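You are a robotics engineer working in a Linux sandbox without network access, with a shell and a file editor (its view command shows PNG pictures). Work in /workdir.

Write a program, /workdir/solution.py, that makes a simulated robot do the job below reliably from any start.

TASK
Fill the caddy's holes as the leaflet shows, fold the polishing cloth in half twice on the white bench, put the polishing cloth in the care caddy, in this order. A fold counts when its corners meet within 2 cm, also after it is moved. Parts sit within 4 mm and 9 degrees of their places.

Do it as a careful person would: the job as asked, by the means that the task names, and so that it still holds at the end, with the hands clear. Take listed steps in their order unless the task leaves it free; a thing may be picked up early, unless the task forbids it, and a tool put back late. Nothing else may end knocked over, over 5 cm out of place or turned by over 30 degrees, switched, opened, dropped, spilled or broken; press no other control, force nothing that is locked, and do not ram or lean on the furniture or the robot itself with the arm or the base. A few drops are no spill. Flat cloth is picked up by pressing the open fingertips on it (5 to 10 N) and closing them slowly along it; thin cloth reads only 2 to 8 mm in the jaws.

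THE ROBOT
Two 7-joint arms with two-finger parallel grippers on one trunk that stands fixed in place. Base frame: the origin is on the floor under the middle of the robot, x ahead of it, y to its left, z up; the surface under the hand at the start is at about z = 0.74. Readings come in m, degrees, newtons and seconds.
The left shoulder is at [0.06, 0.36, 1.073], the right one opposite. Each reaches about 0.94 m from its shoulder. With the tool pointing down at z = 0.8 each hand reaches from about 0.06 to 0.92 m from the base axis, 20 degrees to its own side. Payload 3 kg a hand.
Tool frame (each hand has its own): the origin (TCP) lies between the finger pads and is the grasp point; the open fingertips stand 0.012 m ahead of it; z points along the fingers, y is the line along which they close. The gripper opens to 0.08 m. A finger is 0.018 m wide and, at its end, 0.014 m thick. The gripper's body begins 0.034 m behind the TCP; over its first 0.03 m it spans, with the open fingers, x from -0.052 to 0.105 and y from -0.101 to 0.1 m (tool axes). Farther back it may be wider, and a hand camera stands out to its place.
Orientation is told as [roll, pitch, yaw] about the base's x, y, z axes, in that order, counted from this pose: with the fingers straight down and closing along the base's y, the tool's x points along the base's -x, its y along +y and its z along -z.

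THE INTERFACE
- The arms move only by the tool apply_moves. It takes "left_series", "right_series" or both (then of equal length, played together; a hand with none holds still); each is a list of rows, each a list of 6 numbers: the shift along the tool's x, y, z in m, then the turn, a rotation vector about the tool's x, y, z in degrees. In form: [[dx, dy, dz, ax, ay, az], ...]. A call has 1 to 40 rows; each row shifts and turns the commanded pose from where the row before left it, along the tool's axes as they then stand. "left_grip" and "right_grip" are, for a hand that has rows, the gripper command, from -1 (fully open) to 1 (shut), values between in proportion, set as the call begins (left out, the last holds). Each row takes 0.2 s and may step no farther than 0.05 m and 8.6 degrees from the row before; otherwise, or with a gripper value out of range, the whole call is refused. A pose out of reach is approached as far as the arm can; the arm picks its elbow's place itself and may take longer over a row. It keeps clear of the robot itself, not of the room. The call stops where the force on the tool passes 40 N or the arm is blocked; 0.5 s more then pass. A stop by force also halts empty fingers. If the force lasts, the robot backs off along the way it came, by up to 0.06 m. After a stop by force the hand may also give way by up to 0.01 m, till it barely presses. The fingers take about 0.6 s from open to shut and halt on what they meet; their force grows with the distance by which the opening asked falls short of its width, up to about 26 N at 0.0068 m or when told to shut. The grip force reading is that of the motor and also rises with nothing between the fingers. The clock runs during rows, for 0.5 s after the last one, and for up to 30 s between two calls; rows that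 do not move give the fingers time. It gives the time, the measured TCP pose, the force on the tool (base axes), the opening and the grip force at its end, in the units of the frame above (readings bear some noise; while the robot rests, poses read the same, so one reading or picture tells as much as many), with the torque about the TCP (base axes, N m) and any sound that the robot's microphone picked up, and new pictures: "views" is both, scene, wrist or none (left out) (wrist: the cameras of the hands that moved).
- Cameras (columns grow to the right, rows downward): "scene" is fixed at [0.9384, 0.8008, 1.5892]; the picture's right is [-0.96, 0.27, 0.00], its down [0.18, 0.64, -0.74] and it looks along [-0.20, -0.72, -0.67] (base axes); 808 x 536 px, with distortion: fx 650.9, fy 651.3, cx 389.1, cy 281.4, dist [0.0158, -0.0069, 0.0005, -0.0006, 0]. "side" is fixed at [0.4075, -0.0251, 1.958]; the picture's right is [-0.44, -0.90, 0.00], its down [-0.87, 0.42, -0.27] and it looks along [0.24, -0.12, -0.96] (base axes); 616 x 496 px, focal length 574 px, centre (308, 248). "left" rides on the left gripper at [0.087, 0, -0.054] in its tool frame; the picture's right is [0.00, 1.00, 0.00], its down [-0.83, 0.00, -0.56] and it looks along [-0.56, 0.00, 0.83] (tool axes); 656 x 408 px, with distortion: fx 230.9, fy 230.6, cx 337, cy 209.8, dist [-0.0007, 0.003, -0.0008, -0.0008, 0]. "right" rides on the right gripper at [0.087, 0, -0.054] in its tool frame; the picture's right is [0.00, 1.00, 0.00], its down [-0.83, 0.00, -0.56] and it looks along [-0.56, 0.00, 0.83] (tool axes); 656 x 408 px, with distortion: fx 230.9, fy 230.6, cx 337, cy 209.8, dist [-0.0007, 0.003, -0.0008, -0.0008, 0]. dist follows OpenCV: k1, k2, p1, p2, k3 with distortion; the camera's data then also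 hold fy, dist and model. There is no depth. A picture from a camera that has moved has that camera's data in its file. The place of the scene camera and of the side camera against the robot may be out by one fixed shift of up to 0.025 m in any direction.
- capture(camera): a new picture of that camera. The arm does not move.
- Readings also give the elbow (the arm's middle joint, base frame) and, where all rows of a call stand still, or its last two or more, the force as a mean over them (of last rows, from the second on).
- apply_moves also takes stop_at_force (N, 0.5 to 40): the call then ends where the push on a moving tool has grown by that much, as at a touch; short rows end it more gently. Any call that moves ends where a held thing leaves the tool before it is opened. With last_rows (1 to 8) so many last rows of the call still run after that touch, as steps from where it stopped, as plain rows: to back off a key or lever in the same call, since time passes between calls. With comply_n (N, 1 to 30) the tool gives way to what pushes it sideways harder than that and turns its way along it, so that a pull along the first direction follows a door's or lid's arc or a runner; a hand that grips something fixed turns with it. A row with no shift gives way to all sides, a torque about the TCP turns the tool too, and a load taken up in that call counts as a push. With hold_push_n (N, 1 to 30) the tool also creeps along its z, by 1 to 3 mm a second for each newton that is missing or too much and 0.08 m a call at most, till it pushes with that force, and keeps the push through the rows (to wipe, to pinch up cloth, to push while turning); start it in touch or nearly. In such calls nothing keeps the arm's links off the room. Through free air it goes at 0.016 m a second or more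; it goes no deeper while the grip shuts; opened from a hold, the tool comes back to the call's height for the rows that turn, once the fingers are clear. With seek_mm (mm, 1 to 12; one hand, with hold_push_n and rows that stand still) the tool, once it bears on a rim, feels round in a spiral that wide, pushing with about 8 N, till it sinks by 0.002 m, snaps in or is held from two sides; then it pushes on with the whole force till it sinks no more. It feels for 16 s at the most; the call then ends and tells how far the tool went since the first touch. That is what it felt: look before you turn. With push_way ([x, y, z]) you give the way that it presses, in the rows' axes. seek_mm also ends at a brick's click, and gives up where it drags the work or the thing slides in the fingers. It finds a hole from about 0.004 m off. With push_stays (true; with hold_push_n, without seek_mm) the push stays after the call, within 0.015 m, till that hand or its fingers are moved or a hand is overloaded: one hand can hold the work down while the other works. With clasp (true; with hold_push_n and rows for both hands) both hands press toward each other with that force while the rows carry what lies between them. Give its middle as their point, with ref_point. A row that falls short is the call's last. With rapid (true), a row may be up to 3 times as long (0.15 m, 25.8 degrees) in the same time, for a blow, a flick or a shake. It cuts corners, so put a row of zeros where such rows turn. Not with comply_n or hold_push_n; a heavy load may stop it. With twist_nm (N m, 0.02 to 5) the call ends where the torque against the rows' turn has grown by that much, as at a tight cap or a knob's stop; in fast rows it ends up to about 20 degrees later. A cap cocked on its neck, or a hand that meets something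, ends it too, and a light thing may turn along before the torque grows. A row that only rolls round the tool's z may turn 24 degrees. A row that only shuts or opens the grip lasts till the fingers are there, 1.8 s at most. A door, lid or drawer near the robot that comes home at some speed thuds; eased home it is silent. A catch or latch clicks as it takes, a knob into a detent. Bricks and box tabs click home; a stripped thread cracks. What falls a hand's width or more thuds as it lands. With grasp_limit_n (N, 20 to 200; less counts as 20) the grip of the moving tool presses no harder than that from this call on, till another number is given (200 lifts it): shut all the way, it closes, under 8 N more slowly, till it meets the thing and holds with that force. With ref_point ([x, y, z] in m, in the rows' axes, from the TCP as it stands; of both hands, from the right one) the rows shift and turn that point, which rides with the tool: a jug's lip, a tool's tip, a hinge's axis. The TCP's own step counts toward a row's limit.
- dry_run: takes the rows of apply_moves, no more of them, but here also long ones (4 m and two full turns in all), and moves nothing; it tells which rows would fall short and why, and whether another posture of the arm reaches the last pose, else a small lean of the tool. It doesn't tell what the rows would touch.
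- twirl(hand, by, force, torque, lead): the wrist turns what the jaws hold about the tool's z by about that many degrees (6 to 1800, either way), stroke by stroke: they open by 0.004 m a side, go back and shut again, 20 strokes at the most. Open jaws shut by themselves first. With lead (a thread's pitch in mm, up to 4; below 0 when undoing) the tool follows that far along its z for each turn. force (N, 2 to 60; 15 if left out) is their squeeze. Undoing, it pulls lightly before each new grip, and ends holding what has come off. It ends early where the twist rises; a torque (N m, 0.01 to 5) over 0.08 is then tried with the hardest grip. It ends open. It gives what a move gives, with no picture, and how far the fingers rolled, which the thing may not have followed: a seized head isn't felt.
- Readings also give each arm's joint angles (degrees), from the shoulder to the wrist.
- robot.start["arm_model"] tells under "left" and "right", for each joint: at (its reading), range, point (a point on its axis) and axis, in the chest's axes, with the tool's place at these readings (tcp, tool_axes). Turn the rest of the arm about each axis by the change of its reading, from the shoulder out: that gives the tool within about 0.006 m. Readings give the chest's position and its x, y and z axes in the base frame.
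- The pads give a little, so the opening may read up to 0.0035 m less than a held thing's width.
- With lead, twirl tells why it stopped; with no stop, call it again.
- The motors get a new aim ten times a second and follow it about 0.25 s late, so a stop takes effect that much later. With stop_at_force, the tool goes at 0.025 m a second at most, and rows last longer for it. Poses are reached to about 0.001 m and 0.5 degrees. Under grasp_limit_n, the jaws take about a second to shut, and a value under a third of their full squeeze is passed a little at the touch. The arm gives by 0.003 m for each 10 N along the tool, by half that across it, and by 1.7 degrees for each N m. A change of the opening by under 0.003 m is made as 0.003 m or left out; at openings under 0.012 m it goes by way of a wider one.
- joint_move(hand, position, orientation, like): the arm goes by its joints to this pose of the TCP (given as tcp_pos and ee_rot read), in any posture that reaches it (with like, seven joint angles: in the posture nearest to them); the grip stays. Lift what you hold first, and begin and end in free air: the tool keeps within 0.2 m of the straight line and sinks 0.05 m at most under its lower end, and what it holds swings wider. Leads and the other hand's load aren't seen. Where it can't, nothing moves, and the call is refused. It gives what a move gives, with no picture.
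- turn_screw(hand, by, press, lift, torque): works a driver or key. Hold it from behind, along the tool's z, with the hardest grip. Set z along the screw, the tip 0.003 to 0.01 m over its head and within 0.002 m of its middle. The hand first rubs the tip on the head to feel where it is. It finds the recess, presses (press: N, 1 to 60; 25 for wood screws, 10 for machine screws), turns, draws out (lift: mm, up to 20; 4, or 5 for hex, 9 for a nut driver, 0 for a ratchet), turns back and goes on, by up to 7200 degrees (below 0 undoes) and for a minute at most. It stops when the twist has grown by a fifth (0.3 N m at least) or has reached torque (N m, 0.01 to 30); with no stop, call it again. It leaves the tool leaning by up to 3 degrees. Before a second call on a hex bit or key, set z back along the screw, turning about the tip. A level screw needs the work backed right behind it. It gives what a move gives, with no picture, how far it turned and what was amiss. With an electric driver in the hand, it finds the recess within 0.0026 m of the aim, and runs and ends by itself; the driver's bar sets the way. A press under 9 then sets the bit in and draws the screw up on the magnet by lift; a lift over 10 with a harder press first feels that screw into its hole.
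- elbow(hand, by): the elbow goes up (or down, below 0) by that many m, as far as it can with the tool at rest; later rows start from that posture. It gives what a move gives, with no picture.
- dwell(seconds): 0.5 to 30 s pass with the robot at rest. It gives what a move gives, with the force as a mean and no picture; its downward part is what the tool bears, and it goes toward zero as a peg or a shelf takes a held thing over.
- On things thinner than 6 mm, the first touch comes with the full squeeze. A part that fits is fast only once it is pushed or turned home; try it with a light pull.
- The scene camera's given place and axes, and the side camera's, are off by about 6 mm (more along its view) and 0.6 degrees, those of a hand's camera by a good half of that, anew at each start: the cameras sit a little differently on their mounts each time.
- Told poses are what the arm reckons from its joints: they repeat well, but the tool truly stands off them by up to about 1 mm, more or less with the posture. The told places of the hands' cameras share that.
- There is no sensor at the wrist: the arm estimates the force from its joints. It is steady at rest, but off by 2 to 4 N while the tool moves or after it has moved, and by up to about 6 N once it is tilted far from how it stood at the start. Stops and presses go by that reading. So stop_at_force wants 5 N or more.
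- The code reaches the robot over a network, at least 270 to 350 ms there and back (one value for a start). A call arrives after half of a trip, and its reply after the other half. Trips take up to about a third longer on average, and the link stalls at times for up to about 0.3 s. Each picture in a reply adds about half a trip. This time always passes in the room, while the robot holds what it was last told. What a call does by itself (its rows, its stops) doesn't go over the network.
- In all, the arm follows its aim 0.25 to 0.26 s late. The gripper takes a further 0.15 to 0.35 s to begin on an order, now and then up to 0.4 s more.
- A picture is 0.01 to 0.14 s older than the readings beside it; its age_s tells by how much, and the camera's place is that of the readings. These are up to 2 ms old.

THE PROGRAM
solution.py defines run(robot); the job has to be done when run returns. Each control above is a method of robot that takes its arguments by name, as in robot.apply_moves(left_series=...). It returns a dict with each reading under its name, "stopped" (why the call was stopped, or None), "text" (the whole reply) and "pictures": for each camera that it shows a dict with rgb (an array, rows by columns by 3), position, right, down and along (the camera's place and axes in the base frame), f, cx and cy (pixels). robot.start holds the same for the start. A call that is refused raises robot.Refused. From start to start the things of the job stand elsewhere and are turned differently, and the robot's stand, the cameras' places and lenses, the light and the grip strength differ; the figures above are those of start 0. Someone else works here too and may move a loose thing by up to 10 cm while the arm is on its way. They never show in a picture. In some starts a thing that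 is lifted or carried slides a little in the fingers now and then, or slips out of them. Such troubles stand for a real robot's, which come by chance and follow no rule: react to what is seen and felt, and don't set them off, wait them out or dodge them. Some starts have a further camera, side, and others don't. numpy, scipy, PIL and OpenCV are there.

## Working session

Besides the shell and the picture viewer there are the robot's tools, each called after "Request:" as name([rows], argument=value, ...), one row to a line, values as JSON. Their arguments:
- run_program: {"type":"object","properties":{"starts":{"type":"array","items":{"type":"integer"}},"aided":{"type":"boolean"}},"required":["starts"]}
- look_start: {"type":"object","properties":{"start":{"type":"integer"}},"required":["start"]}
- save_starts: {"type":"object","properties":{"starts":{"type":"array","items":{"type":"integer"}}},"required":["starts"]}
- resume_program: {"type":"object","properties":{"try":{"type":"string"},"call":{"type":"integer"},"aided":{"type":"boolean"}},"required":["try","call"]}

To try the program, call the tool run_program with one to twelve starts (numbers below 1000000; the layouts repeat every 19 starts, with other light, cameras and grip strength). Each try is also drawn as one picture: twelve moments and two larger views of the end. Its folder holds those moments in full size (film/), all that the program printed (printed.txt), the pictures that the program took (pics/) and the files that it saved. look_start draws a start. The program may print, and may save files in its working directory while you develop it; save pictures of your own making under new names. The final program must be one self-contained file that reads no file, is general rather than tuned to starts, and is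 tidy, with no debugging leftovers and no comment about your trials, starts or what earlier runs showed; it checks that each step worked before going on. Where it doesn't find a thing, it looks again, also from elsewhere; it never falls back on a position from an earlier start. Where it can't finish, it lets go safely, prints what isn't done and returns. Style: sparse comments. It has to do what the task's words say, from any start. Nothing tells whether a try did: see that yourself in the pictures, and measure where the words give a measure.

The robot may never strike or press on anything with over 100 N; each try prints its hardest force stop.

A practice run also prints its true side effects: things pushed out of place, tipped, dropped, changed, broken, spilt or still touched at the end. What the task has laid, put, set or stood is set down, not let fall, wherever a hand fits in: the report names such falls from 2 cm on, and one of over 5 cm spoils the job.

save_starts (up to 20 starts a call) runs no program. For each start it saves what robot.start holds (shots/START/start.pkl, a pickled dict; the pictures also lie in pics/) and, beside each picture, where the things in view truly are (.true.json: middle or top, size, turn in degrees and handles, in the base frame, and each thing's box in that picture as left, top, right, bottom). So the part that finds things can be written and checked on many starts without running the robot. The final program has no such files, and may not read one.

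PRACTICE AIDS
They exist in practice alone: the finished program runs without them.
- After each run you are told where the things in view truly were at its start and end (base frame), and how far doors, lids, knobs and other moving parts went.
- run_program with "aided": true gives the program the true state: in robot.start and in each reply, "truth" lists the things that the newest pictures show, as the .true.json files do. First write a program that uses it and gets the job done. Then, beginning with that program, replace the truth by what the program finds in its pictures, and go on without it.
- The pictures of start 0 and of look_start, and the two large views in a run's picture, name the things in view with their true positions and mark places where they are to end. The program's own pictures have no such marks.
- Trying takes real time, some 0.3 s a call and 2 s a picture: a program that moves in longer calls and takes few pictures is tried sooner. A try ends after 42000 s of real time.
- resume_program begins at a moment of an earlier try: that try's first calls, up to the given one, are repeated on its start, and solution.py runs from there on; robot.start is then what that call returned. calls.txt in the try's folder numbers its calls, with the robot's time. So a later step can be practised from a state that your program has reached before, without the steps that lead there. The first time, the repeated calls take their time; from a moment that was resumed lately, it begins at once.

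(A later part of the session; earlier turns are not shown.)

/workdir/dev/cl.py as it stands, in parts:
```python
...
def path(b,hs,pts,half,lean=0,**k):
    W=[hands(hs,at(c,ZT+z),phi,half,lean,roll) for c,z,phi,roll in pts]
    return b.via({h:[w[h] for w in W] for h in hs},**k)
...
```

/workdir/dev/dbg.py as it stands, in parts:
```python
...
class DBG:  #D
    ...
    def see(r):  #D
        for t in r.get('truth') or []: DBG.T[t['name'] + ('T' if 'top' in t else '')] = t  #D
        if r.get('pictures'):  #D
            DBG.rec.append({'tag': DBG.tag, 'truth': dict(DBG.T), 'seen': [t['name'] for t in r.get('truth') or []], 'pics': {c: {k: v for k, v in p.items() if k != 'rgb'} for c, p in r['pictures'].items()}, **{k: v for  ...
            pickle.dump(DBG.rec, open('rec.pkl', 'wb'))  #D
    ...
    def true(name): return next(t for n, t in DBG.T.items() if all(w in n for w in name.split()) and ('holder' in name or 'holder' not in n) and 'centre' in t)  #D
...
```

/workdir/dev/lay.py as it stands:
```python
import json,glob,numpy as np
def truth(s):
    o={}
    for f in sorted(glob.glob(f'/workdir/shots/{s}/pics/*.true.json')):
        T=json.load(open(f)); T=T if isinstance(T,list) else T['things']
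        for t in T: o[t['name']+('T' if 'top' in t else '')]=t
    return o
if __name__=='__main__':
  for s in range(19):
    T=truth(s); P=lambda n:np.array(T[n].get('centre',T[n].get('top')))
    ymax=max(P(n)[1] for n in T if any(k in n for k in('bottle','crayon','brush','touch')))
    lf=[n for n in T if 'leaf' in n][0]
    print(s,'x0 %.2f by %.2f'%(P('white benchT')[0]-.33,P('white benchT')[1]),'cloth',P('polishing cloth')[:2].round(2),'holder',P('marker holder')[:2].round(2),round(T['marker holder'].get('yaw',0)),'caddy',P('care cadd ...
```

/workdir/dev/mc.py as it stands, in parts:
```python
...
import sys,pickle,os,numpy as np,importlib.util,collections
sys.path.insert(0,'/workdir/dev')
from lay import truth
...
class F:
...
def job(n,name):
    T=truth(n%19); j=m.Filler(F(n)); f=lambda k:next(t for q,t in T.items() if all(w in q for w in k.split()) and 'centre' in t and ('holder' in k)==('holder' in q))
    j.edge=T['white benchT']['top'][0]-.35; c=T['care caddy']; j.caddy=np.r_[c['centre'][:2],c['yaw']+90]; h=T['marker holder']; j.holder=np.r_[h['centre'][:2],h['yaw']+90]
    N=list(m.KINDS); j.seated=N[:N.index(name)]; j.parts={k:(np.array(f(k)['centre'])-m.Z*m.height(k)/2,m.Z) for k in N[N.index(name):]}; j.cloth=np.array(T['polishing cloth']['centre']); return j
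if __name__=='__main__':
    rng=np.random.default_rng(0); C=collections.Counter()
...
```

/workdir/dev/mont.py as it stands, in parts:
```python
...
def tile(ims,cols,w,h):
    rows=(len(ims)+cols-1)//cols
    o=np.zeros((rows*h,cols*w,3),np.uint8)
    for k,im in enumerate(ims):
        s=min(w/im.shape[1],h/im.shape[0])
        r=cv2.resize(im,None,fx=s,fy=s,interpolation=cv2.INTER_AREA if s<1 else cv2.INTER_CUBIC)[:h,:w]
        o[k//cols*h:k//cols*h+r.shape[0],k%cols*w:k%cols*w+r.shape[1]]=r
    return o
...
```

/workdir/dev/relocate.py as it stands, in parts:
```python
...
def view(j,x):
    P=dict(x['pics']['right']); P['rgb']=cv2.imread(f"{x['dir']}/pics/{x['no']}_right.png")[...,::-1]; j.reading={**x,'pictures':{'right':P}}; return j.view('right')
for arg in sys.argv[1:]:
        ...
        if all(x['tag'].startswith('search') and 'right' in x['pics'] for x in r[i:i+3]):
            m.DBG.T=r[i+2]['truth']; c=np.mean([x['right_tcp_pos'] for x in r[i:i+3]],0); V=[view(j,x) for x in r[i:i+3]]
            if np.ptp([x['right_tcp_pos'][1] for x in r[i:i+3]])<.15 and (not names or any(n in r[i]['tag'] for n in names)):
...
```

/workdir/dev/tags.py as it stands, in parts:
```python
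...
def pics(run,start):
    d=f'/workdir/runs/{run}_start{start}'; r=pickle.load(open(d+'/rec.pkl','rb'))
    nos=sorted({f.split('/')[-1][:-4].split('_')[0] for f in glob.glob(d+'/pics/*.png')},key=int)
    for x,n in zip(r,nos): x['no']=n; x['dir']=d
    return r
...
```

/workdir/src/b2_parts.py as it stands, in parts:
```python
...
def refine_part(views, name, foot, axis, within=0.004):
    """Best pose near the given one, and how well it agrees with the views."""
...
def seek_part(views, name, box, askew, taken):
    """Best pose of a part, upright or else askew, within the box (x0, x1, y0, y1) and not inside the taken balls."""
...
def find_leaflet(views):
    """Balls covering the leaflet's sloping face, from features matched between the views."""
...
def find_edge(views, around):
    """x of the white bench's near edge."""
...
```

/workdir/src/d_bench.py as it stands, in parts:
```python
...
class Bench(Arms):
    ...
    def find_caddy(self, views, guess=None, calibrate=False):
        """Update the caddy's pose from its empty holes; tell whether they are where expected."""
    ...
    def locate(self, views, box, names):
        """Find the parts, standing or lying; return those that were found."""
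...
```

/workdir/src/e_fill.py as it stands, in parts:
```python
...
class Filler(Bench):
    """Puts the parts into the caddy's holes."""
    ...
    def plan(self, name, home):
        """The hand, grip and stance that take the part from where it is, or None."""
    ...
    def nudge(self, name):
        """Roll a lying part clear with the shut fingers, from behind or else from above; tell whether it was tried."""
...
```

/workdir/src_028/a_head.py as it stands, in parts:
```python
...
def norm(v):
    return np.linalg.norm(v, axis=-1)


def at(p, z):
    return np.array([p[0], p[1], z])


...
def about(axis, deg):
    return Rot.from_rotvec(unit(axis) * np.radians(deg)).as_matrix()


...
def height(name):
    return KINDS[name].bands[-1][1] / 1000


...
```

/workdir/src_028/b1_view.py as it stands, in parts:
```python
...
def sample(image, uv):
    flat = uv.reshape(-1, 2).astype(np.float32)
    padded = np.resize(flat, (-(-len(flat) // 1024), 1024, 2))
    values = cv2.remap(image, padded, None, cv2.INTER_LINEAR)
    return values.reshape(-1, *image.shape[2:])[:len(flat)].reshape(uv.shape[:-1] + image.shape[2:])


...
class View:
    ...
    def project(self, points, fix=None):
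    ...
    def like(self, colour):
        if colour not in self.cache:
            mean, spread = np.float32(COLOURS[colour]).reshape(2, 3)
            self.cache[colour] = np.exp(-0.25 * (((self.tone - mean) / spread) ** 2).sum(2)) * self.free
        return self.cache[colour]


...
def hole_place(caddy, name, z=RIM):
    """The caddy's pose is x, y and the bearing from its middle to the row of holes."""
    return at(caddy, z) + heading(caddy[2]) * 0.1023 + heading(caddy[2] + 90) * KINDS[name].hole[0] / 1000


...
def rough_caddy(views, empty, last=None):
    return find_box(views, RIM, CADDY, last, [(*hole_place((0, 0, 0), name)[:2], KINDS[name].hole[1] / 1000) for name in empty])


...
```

```bash
cd /workdir; cat > dev/case.py <<'E'
# case.py RUN:START:name[:k] ... rebuild the job at the k-th search for that part, then plan
import sys,time; sys.path.insert(0,'/workdir/dev')
from mc import *; from tags import pics; import cv2
def view(j,x):
    P=dict(x['pics']['right']); P['rgb']=cv2.imread(f"{x['dir']}/pics/{x['no']}_right.png")[...,::-1]; j.reading={**x,'pictures':{'right':P}}; return j.view('right')
def case(arg):
    run,s,key,*k=arg.split(':'); name=next(n for n in m.KINDS if n.startswith(key)); r=pics(run,s); j=m.Filler(F(int(s))); m.L=lambda *a:None
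    V=[view(j,x) for x in r[:6]]; j.find_caddy(V,m.rough_caddy(V,m.KINDS),True); j.leaflet=m.find_leaflet(V); j.edge=m.find_edge(V,0.)
    I=[];i=0
    while i<len(r)-2:
        if all(x['tag']=='search '+name and 'right' in x['pics'] for x in r[i:i+3]) and np.ptp([x['right_tcp_pos'][1] for x in r[i:i+3]])<.15 and np.ptp([x['right_tcp_pos'][2] for x in r[i:i+3]])<.03: I.append(i); i+=3
        else: i+=1
    i=I[min(int(k[0]),len(I)-1) if k else min(1,len(I)-1)]; m.DBG.T=r[0]['truth']; h=m.DBG.true('marker holder'); j.holder=np.r_[h['centre'][:2],h['yaw']+90]; m.DBG.T=r[i+2]['truth']
    for n in m.KINDS:
        t=m.DBG.true(n)
        if n!=name and t['tilt']<5:
            if m.norm(np.array(t['centre'][:2])-m.hole_place(j.caddy,n)[:2])<.005: j.seated.append(n)
            else: j.parts[n]=(np.array(t['centre'])-m.Z*m.height(n)/2,m.Z)
    V=[view(j,x) for x in r[i:i+3]]; c=np.mean([x['right_tcp_pos'] for x in r[i:i+3]],0); m.L=lambda *a:print('   ',*a); t=m.DBG.true(name)
    print(arg,i,t['centre'],t['tilt'],'local',((t['centre']-m.at(j.caddy,0))@m.about(m.Z,j.caddy[2]))[:2].round(3),'holder',m.DBG.true('marker holder')['centre'],j.holder.round(3))
    j.locate(V,(c[0]-.2,c[0]+.2,c[1]-.2,c[1]+.2),[name]); j.follow=j.play=j.search=j.park=lambda *a,**k:True
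    return j,name,V
if __name__=='__main__':
    ims=[]
    for arg in sys.argv[1:]:
        j,name,V=case(arg)
        if name in j.parts:
            pl=j.plan(name,True)
            if pl: print('    p',pl[2].p)
            else: print('    nudge',j.nudge(name))
        v=V[1]; im=np.uint8(np.clip(v.rgb[...,::-1]*170,0,255)).copy(); uv=v.project(np.array(m.DBG.true(name)['centre'])).astype(int); x0,y0=np.clip(uv[0]-110,0,436),np.clip(uv[1]-80,0,248)
        im=cv2.resize(im[y0:y0+160,x0:x0+220],None,fx=2,fy=2,interpolation=cv2.INTER_CUBIC); cv2.putText(im,arg,(5,20),0,.6,(0,255,255),2); ims.append(im)
    from mont import tile; cv2.imwrite('/workdir/v/case.png',tile(ims,4,440,320))
E
python dev/case.py 029:1150:ma 029:1153:br 029:1155:ma:2 029:1147:re 029:1140:br 029:1141:re 029:1142:oi 029:1145:re 029:1154:oi 029:1150:oi 029:1141:oi 029:1156:ma 2>&1 | cut -c1-170
```

```text
029:1150:ma 38 [0.561, -0.409, 0.755] 90 local [ 0.02  -0.079] holder [0.464, -0.124, 0.75] [  0.464  -0.124 -18.   ]
    # locate marker ([0.4, -0.0, -0.1], 90) 0.0 0.78
    # plan marker right 48 roll 0 80.4 0.042 0.049 [ 0.6334 -0.3196  0.748 ]
    p [ 0.5387 -0.3865  0.7625]
029:1153:br 35 [0.664, -0.205, 0.769] 108 local [0.034 0.037] holder [0.64, -0.04, 0.75] [ 0.64 -0.04 -9.  ]
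    # locate brush ([-1.2, 0.7, -0.3], 108) -0.31 0.75
    # plan brush right -78 roll 0 61.9 0.036 -0.053 [0.589 0.15  0.74 ]
    p [ 0.6521 -0.1984  0.7731]
029:1155:ma:2 41 [0.613, 0.211, 0.789] 0 local [0.063 0.41 ] holder [0.573, -0.022, 0.75] [ 0.573 -0.022 -4.   ]
    # locate marker ([152.3, -47.5, -40.7], 0) -0.39 0.49
    # plan marker right 88 roll 0 80.1 0.024 -0.154 [0.6384 0.2533 0.749 ]
    # nudge marker left [-33.0, 22.6, -0.0] [-14.8, 10.2, -0.0] True [ 0.41 -0.28 -0.87]
    nudge True
029:1147:re 54 [0.616, -0.181, 0.75] 90 local [ 0.063 -0.186] holder [0.6, -0.152, 0.75] [ 0.599 -0.16  -6.   ]
    # locate red crayon ([-0.7, -2.0, 3.6], 90) -0.16 0.66
    # plan red crayon right -78 roll 9 51.9 0.027 0.026 [ 0.5642 -0.2922  0.748 ]
    # nudge red crayon right [7.4, 79.7, -0.0] [1.8, 19.9, -0.0] True [-0.02 -0.26 -0.97]
    nudge True
029:1140:br 44 [0.744, -0.259, 0.769] 70 local [ 0.032 -0.105] holder [0.571, -0.075, 0.75] [ 0.571 -0.075 -9.   ]
    # locate brush ([-0.6, -1.0, 0.6], 70) 0.35 0.59
    nudge False
029:1141:re 46 [0.583, -0.14, 0.75] 90 local [-0.003  0.156] holder [0.604, -0.095, 0.75] [ 0.604 -0.096 12.   ]
    # locate red crayon ([-0.9, -0.5, 0.1], 90) 0.0 0.66
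    nudge False
029:1142:oi 14 [0.789, -0.252, 0.757] 90 local [0.223 0.005] holder [0.502, -0.064, 0.75] [ 0.502 -0.064  5.   ]
    # locate oil bottle ([-0.4, 0.6, -0.0], 90) 0.0 0.67
    # plan oil bottle right 88 roll -17 21.8 0.025 -0.161 [0.6672 0.1333 0.757 ]
    # nudge oil bottle right [49.9, -33.3, -0.0] [23.3, -15.5, -0.0] True [ 0.26 -0.04 -0.97]
    nudge True
029:1145:re 124 [0.694, -0.119, 0.75] 90 local [0.077 0.157] holder [0.57, -0.067, 0.75] [  0.57   -0.067 -14.   ]
    # locate red crayon ([-1.5, -0.6, 0.0], 90) 0.0 0.63
    nudge False
029:1154:oi 14 [0.694, -0.168, 0.773] 77 local [0.05  0.092] holder [0.567, -0.066, 0.75] [ 0.567 -0.066 10.   ]
    # locate oil bottle ([0.5, -0.4, 0.0], 77) 0.23 0.55
    nudge False
029:1150:oi 16 [0.55, -0.339, 0.763] 90 local [ 0.017 -0.008] holder [0.464, -0.124, 0.75] [  0.464  -0.124 -18.   ]
    # locate oil bottle ([-0.5, 0.9, -1.0], 90) 0.0 0.46
    # plan oil bottle right -78 roll 9 61.3 0.023 -0.053 [0.5819 0.03   0.74  ]
    p [ 0.5593 -0.3353  0.7658]
029:1141:oi 16 [0.601, -0.255, 0.797] 0 local [0.021 0.042] holder [0.604, -0.096, 0.75] [ 0.604 -0.096 12.   ]
    # locate oil bottle ([-1.2, -0.4, -6.0], 0) 1.0 0.42
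029:1156:ma 42 [0.614, 0.175, 0.789] 1 local [ 0.016 -0.384] holder [0.621, 0.022, 0.75] [ 0.621  0.022 15.   ]
    # locate marker ([-0.5, 0.1, -0.9], 1) 1.0 0.7
    # plan marker right -12 roll 0 81.8 0.049 0.048 [ 0.5872 -0.2199  0.748 ]
    p [0.6139 0.1751 0.8219]
```

View /workdir/v/case.png

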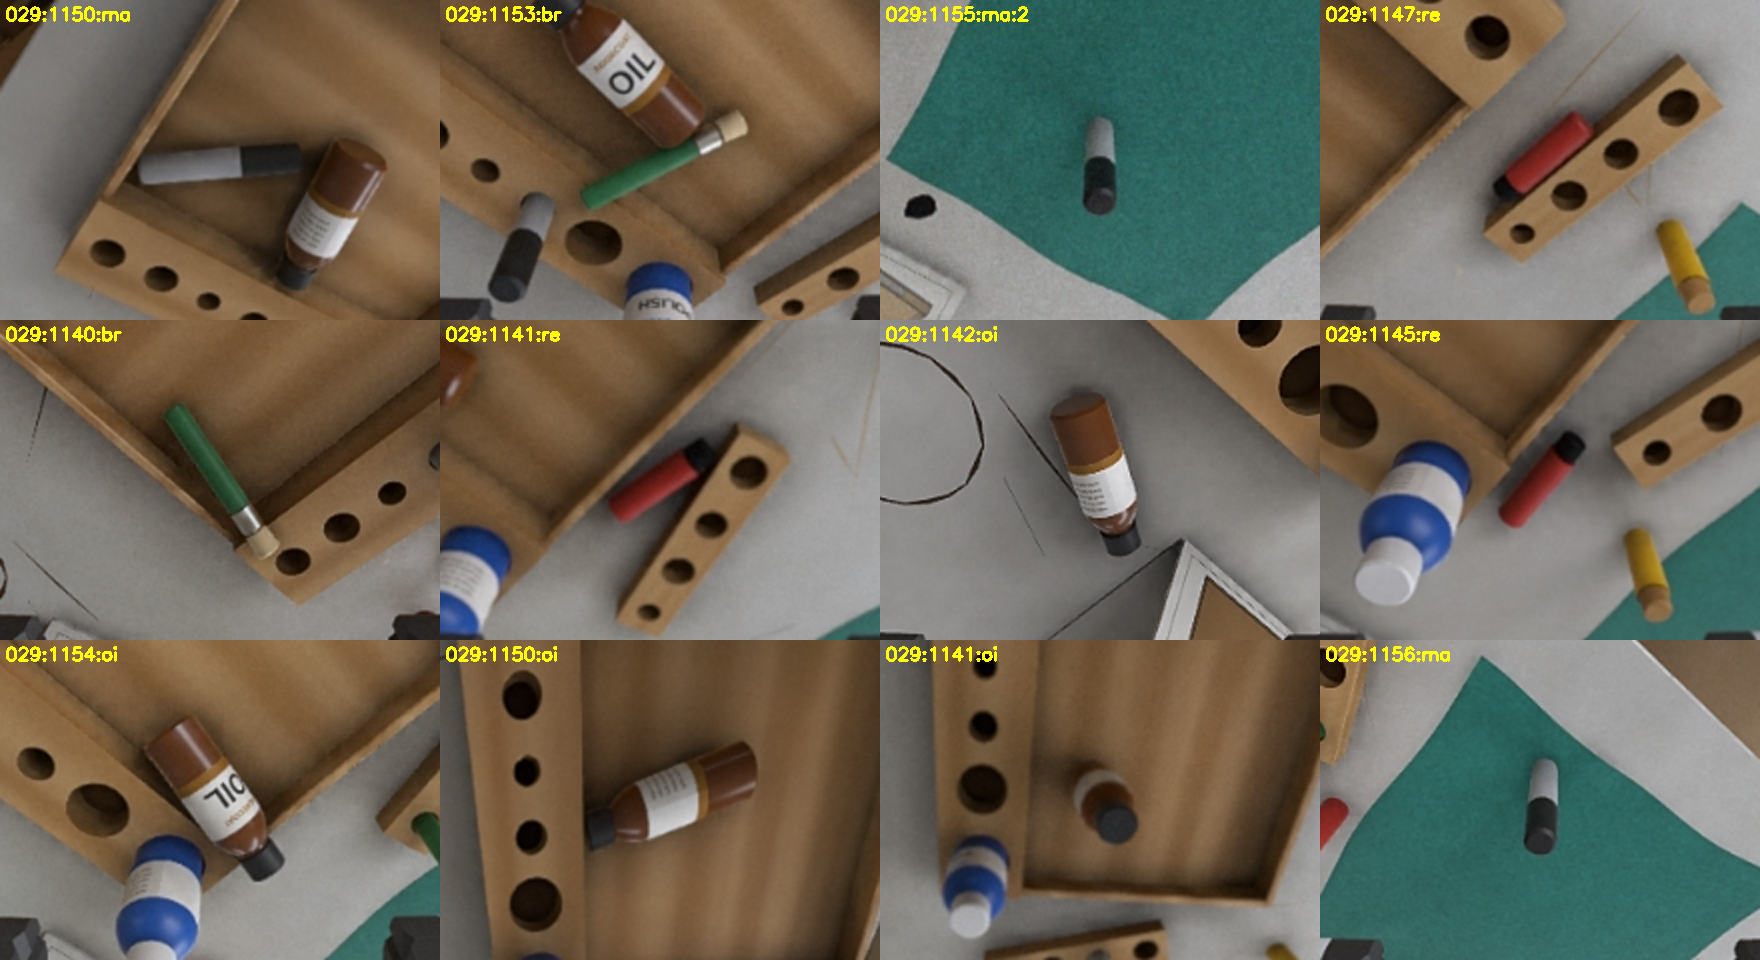

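```bash
cd /workdir; grep -nE "^# (locate marker|plan marker|held.*marker|probe|hole marker|nudge)|^  up marker" runs/029_start1155/log.txt | sed -n 2,22p | cut -c1-150; echo; grep -nE "^# (locate marker|plan marker|held.*marker|probe|hole marker|hover marker)|^  up marker" runs/029_start1156/log.txt | sed -n 2,24p | cut -c1-150;  for s in 1140 1142 1147 1150; do grep -B7 -A2 "probe 2.5 0" runs/029_start$s/log.txt | grep -E '^#' | cut -c1-130; done
```

```text
50:# probe 0 0 0.9
80:# probe 0 0 -0.3
99:# probe 0 0 1.0
103:# plan marker right 12 roll 0 81.8 0.049 0.048 [ 0.6463 -0.1964  0.748 ]
116:  up marker r [0.5689, -0.1787, 0.9701] [-0.8, 12.3, 19.3] F [-2.6, -0.3, 0.2] w 0.0339 276.3 J [6, 12, 15, 116, -4, 64, 3]  
117:  up marker r [0.569, -0.1787, 1.0001] [-0.7, 12.2, 19.3] F [-0.4, 1.7, -1.1] w 0.0339 277.6 J [6, 10, 15, 115, -3, 68, 3]  
121:# locate marker ([1.2, 0.3, -0.5], 90) 0.0 0.66
125:# locate marker ([1.0, 0.3, 0.4], 90) 0.0 0.68
126:# plan marker right -78 roll 0 57.9 0.022 -0.057 [0.6134 0.21   0.74  ]
133:# held (4.0, np.float64(0.0), 0, 0.43, 0.32) marker ([0.4, -0.7, -4.1], 1) 1.0 0
137:# probe 0 0 1.8
138:  up marker r [0.6083, 0.2116, 0.7982] [-0.5, 78.2, 170.2] F [0.7, -3.1, -2.5] w 0.0336 340.6 J [94, 88, -62, 74, -31, 33, -59]  
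139:  up marker r [0.6087, 0.2106, 0.9093] [-0.3, 78.1, 170.4] F [-1.1, -3.1, -1.9] w 0.0336 342.4 J [98, 76, -64, 84, -35, 31, -64]  
143:# locate marker ([151.5, -46.9, -40.6], 0) -0.37 0.5
148:# locate marker ([159.0, -93.0, -34.2], 0) -0.41 0.53
155:# plan marker right 75 roll 0 20.2 0.033 -0.16 [0.6384 0.2533 0.749 ]
156:# nudge marker right [-68.0, -42.1, 0.0] [-15.3, -9.5, 0.0] True [ 0.43  0.26 -0.87]
167:# locate marker ([158.4, -93.8, -34.5], 0) -0.45 0.56
171:# locate marker ([153.5, -96.9, -33.9], 0) -0.45 0.54
227:# probe 0 0 -0.1
268:# probe 0 0 1.5

82:# probe 0 0 -0.4
86:# plan marker right -12 roll 0 81.8 0.049 0.048 [ 0.5886 -0.2197  0.748 ]
88:# hover marker ([-0.7, 0.5, 0.0], 0) 1.0 0.6
99:  up marker r [0.6382, -0.1159, 0.9701] [18.5, -3.7, 51.1] F [1.1, 0.1, -0.4] w 0.0341 252.8 J [34, 24, -18, 101, 27, 66, -48]  
100:  up marker r [0.638, -0.116, 1.0004] [18.4, -3.7, 51.0] F [-0.2, -2.2, 0.1] w 0.0341 254.0 J [34, 22, -18, 99, 26, 69, -46]  
104:# locate marker ([0.2, 0.2, 0.0], 0) 1.0 0.72
105:# plan marker right -12 roll 0 81.8 0.049 0.048 [ 0.5872 -0.2202  0.748 ]
107:# hover marker ([-0.6, 0.4, 0.0], 0) 1.0 0.53
113:# held (1.0, np.float64(0.0), 0, 0.26, 0.24) marker ([0.8, -0.3, 19.8], 1) 1.0 0
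114:# hole marker [-2.1, 1.5]
118:# probe 0 0 48.4
122:# probe 2.5 0 48.7
126:# probe -2.5 0 48.3
130:# probe 5 0 48.9
134:# probe -5 0 48.6
138:# probe 0 2.5 48.3
142:# probe 0 -2.5 47.8
146:# probe 3 2.6 48.3
150:# probe -3 -2.6 48.0
154:# probe 3 -2.6 48.1
158:# probe -3 2.6 48.3
161:# held (0.0, np.float64(0.0), 0, 0.22, 0.22) marker ([2.0, 0.8, 20.4], 3) 1.0 0
162:# hole marker [-1.9, 1.4]
# probe 0 0 28.7
# probe 2.5 0 28.7
# probe 0 0 27.7
# probe 2.5 0 27.8
# probe 0 0 26.9
# probe 2.5 0 26.7
# probe 0 0 28.5
# probe 2.5 0 28.9
# probe 0 0 31.3
# probe 2.5 0 31.2
# probe 0 0 28.8
# probe 2.5 0 29.0
```

```bash
cd /workdir; cat > /tmp/d1.py <<'E'
import sys; sys.path.insert(0,'/workdir/dev')
from case import *
j,name,V=case('029:1155:ma:0')
print(m.refine_part(V,name,np.array([.613,.211,.746]),m.Z), m.refine_part(V,name,np.array([.613,.211,.741]),m.Z))
print(m.seek_part(V,name,(.41,.81,.01,.41),False,np.zeros((0,4))),m.DBG.alt)
print([ (v.given.round(3), m.sample(v.like('black'),v.project(np.array([[.613,.211,.824]]))), m.sample(v.tone,v.project(np.array([[.613,.211,.824],[.613,.211,.77]]))).round(2)) for v in V])
cv2.imwrite('/workdir/v/d.png',np.hstack([np.uint8(np.clip(v.rgb[...,::-1]*170,0,255)) for v in V]))
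E
python /tmp/d1.py
```

```text
029:1155:ma:0 32 [0.508, -0.119, 0.755] 90 local [-0.037  0.078] holder [0.573, -0.022, 0.75] [ 0.573 -0.022 -4.   ]
    # locate marker ([1.2, 0.3, -0.5], 90) 0.0 0.66
(array([0.6115, 0.2106, 0.746 ]), array([0., 0., 1.]), np.float64(0.0)) (array([0.6115, 0.2106, 0.741 ]), array([0., 0., 1.]), np.float64(0.0))
(array([0.4355, 0.384 , 0.746 ]), array([0., 0., 1.]), np.float64(0.35835009335961365)) [0.25, 0.28, 0.29, 0.36]
[(array([ 0.485, -0.078,  1.041]), array([0.], dtype=float32), array([[0., 0., 0.],
       [0., 0., 0.]], dtype=float32)), (array([ 0.468, -0.264,  1.04 ]), array([0.], dtype=float32), array([[-0.  ,  0.03, -0.36],
       [-0.02,  0.05, -0.29]], dtype=float32)), (array([ 0.655, -0.279,  1.041]), array([0.], dtype=float32), array([[-0.04,  0.06,  0.11],
       [ 0.  , -0.01, -0.42]], dtype=float32))]
```

```bash
cd /workdir; sed -i 's/1155:ma:0/1155:ma:2/' /tmp/d1.py; python /tmp/d1.py
```

```text
029:1155:ma:2 41 [0.613, 0.211, 0.789] 0 local [0.063 0.41 ] holder [0.573, -0.022, 0.75] [ 0.573 -0.022 -4.   ]
    # locate marker ([152.3, -47.5, -40.7], 0) -0.39 0.49
(array([0.6129, 0.2118, 0.746 ]), array([0., 0., 1.]), np.float64(0.3872607264893862)) (array([0.6139, 0.2107, 0.741 ]), array([0., 0., 1.]), np.float64(0.5145156313197183))
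(array([0.6129, 0.2117, 0.746 ]), array([0., 0., 1.]), np.float64(0.38766616355869676)) [0.33, 0.33, 0.34, 0.39]
[(array([0.51 , 0.288, 1.042]), array([0.5767], dtype=float32), array([[-0.05,  0.03, -0.79],
       [-0.06,  0.05,  0.01]], dtype=float32)), (array([0.513, 0.126, 1.04 ]), array([0.7508], dtype=float32), array([[-0.  ,  0.06, -1.04],
       [-0.03,  0.02, -0.28]], dtype=float32)), (array([0.684, 0.095, 1.041]), array([0.8901], dtype=float32), array([[-0.02, -0.03, -1.37],
       [-0.08, -0.05, -0.64]], dtype=float32))]
```

```bash
cd /workdir && ls && cat dev/var.py && wc -l src/* && cat dev/build.sh
```

```text
__pycache__
dev
pics
runs
shots
solution.py
src
src_028
start0
v


PARTS, CLOTH, DROP = True, False, {}
P, O, M, B, RC, YC = KINDS
VAR = [dict(DROP={P: 1, M: .6, RC: 1, YC: .3}), dict(DROP={O: 1, B: 1, RC: .3, YC: .8}), dict(DROP={O: .3, M: 1, B: .7, YC: 1}), dict(DROP={P: .3, M: .9, B: .4, RC: .7})]
_stow = Filler.stow
def stow(self, name):
    try: _stow(self, name)
    except Trouble as t: L('!! FAILED', t)
Filler.stow = stow
   86 src/a_head.py
  173 src/b1_view.py
  215 src/b2_parts.py
   50 src/b3_cloth.py
  138 src/c_arms.py
  166 src/d_bench.py
  332 src/e_fill.py
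  278 src/f_cloth.py
   26 src/z_run.py
 1464 total
#!/bin/bash
# build.sh  -> dev build (dev/var.py sets variants);  build.sh final -> clean program
cd /workdir
if [ "$1" = final ]; then cat src/*.py | grep -v '#D$' > solution.py
else cat src/a_head.py dev/dbg.py $(ls src/*.py | grep -v a_head) dev/var.py > solution.py; fi
python -m py_compile solution.py && wc -l solution.py
```

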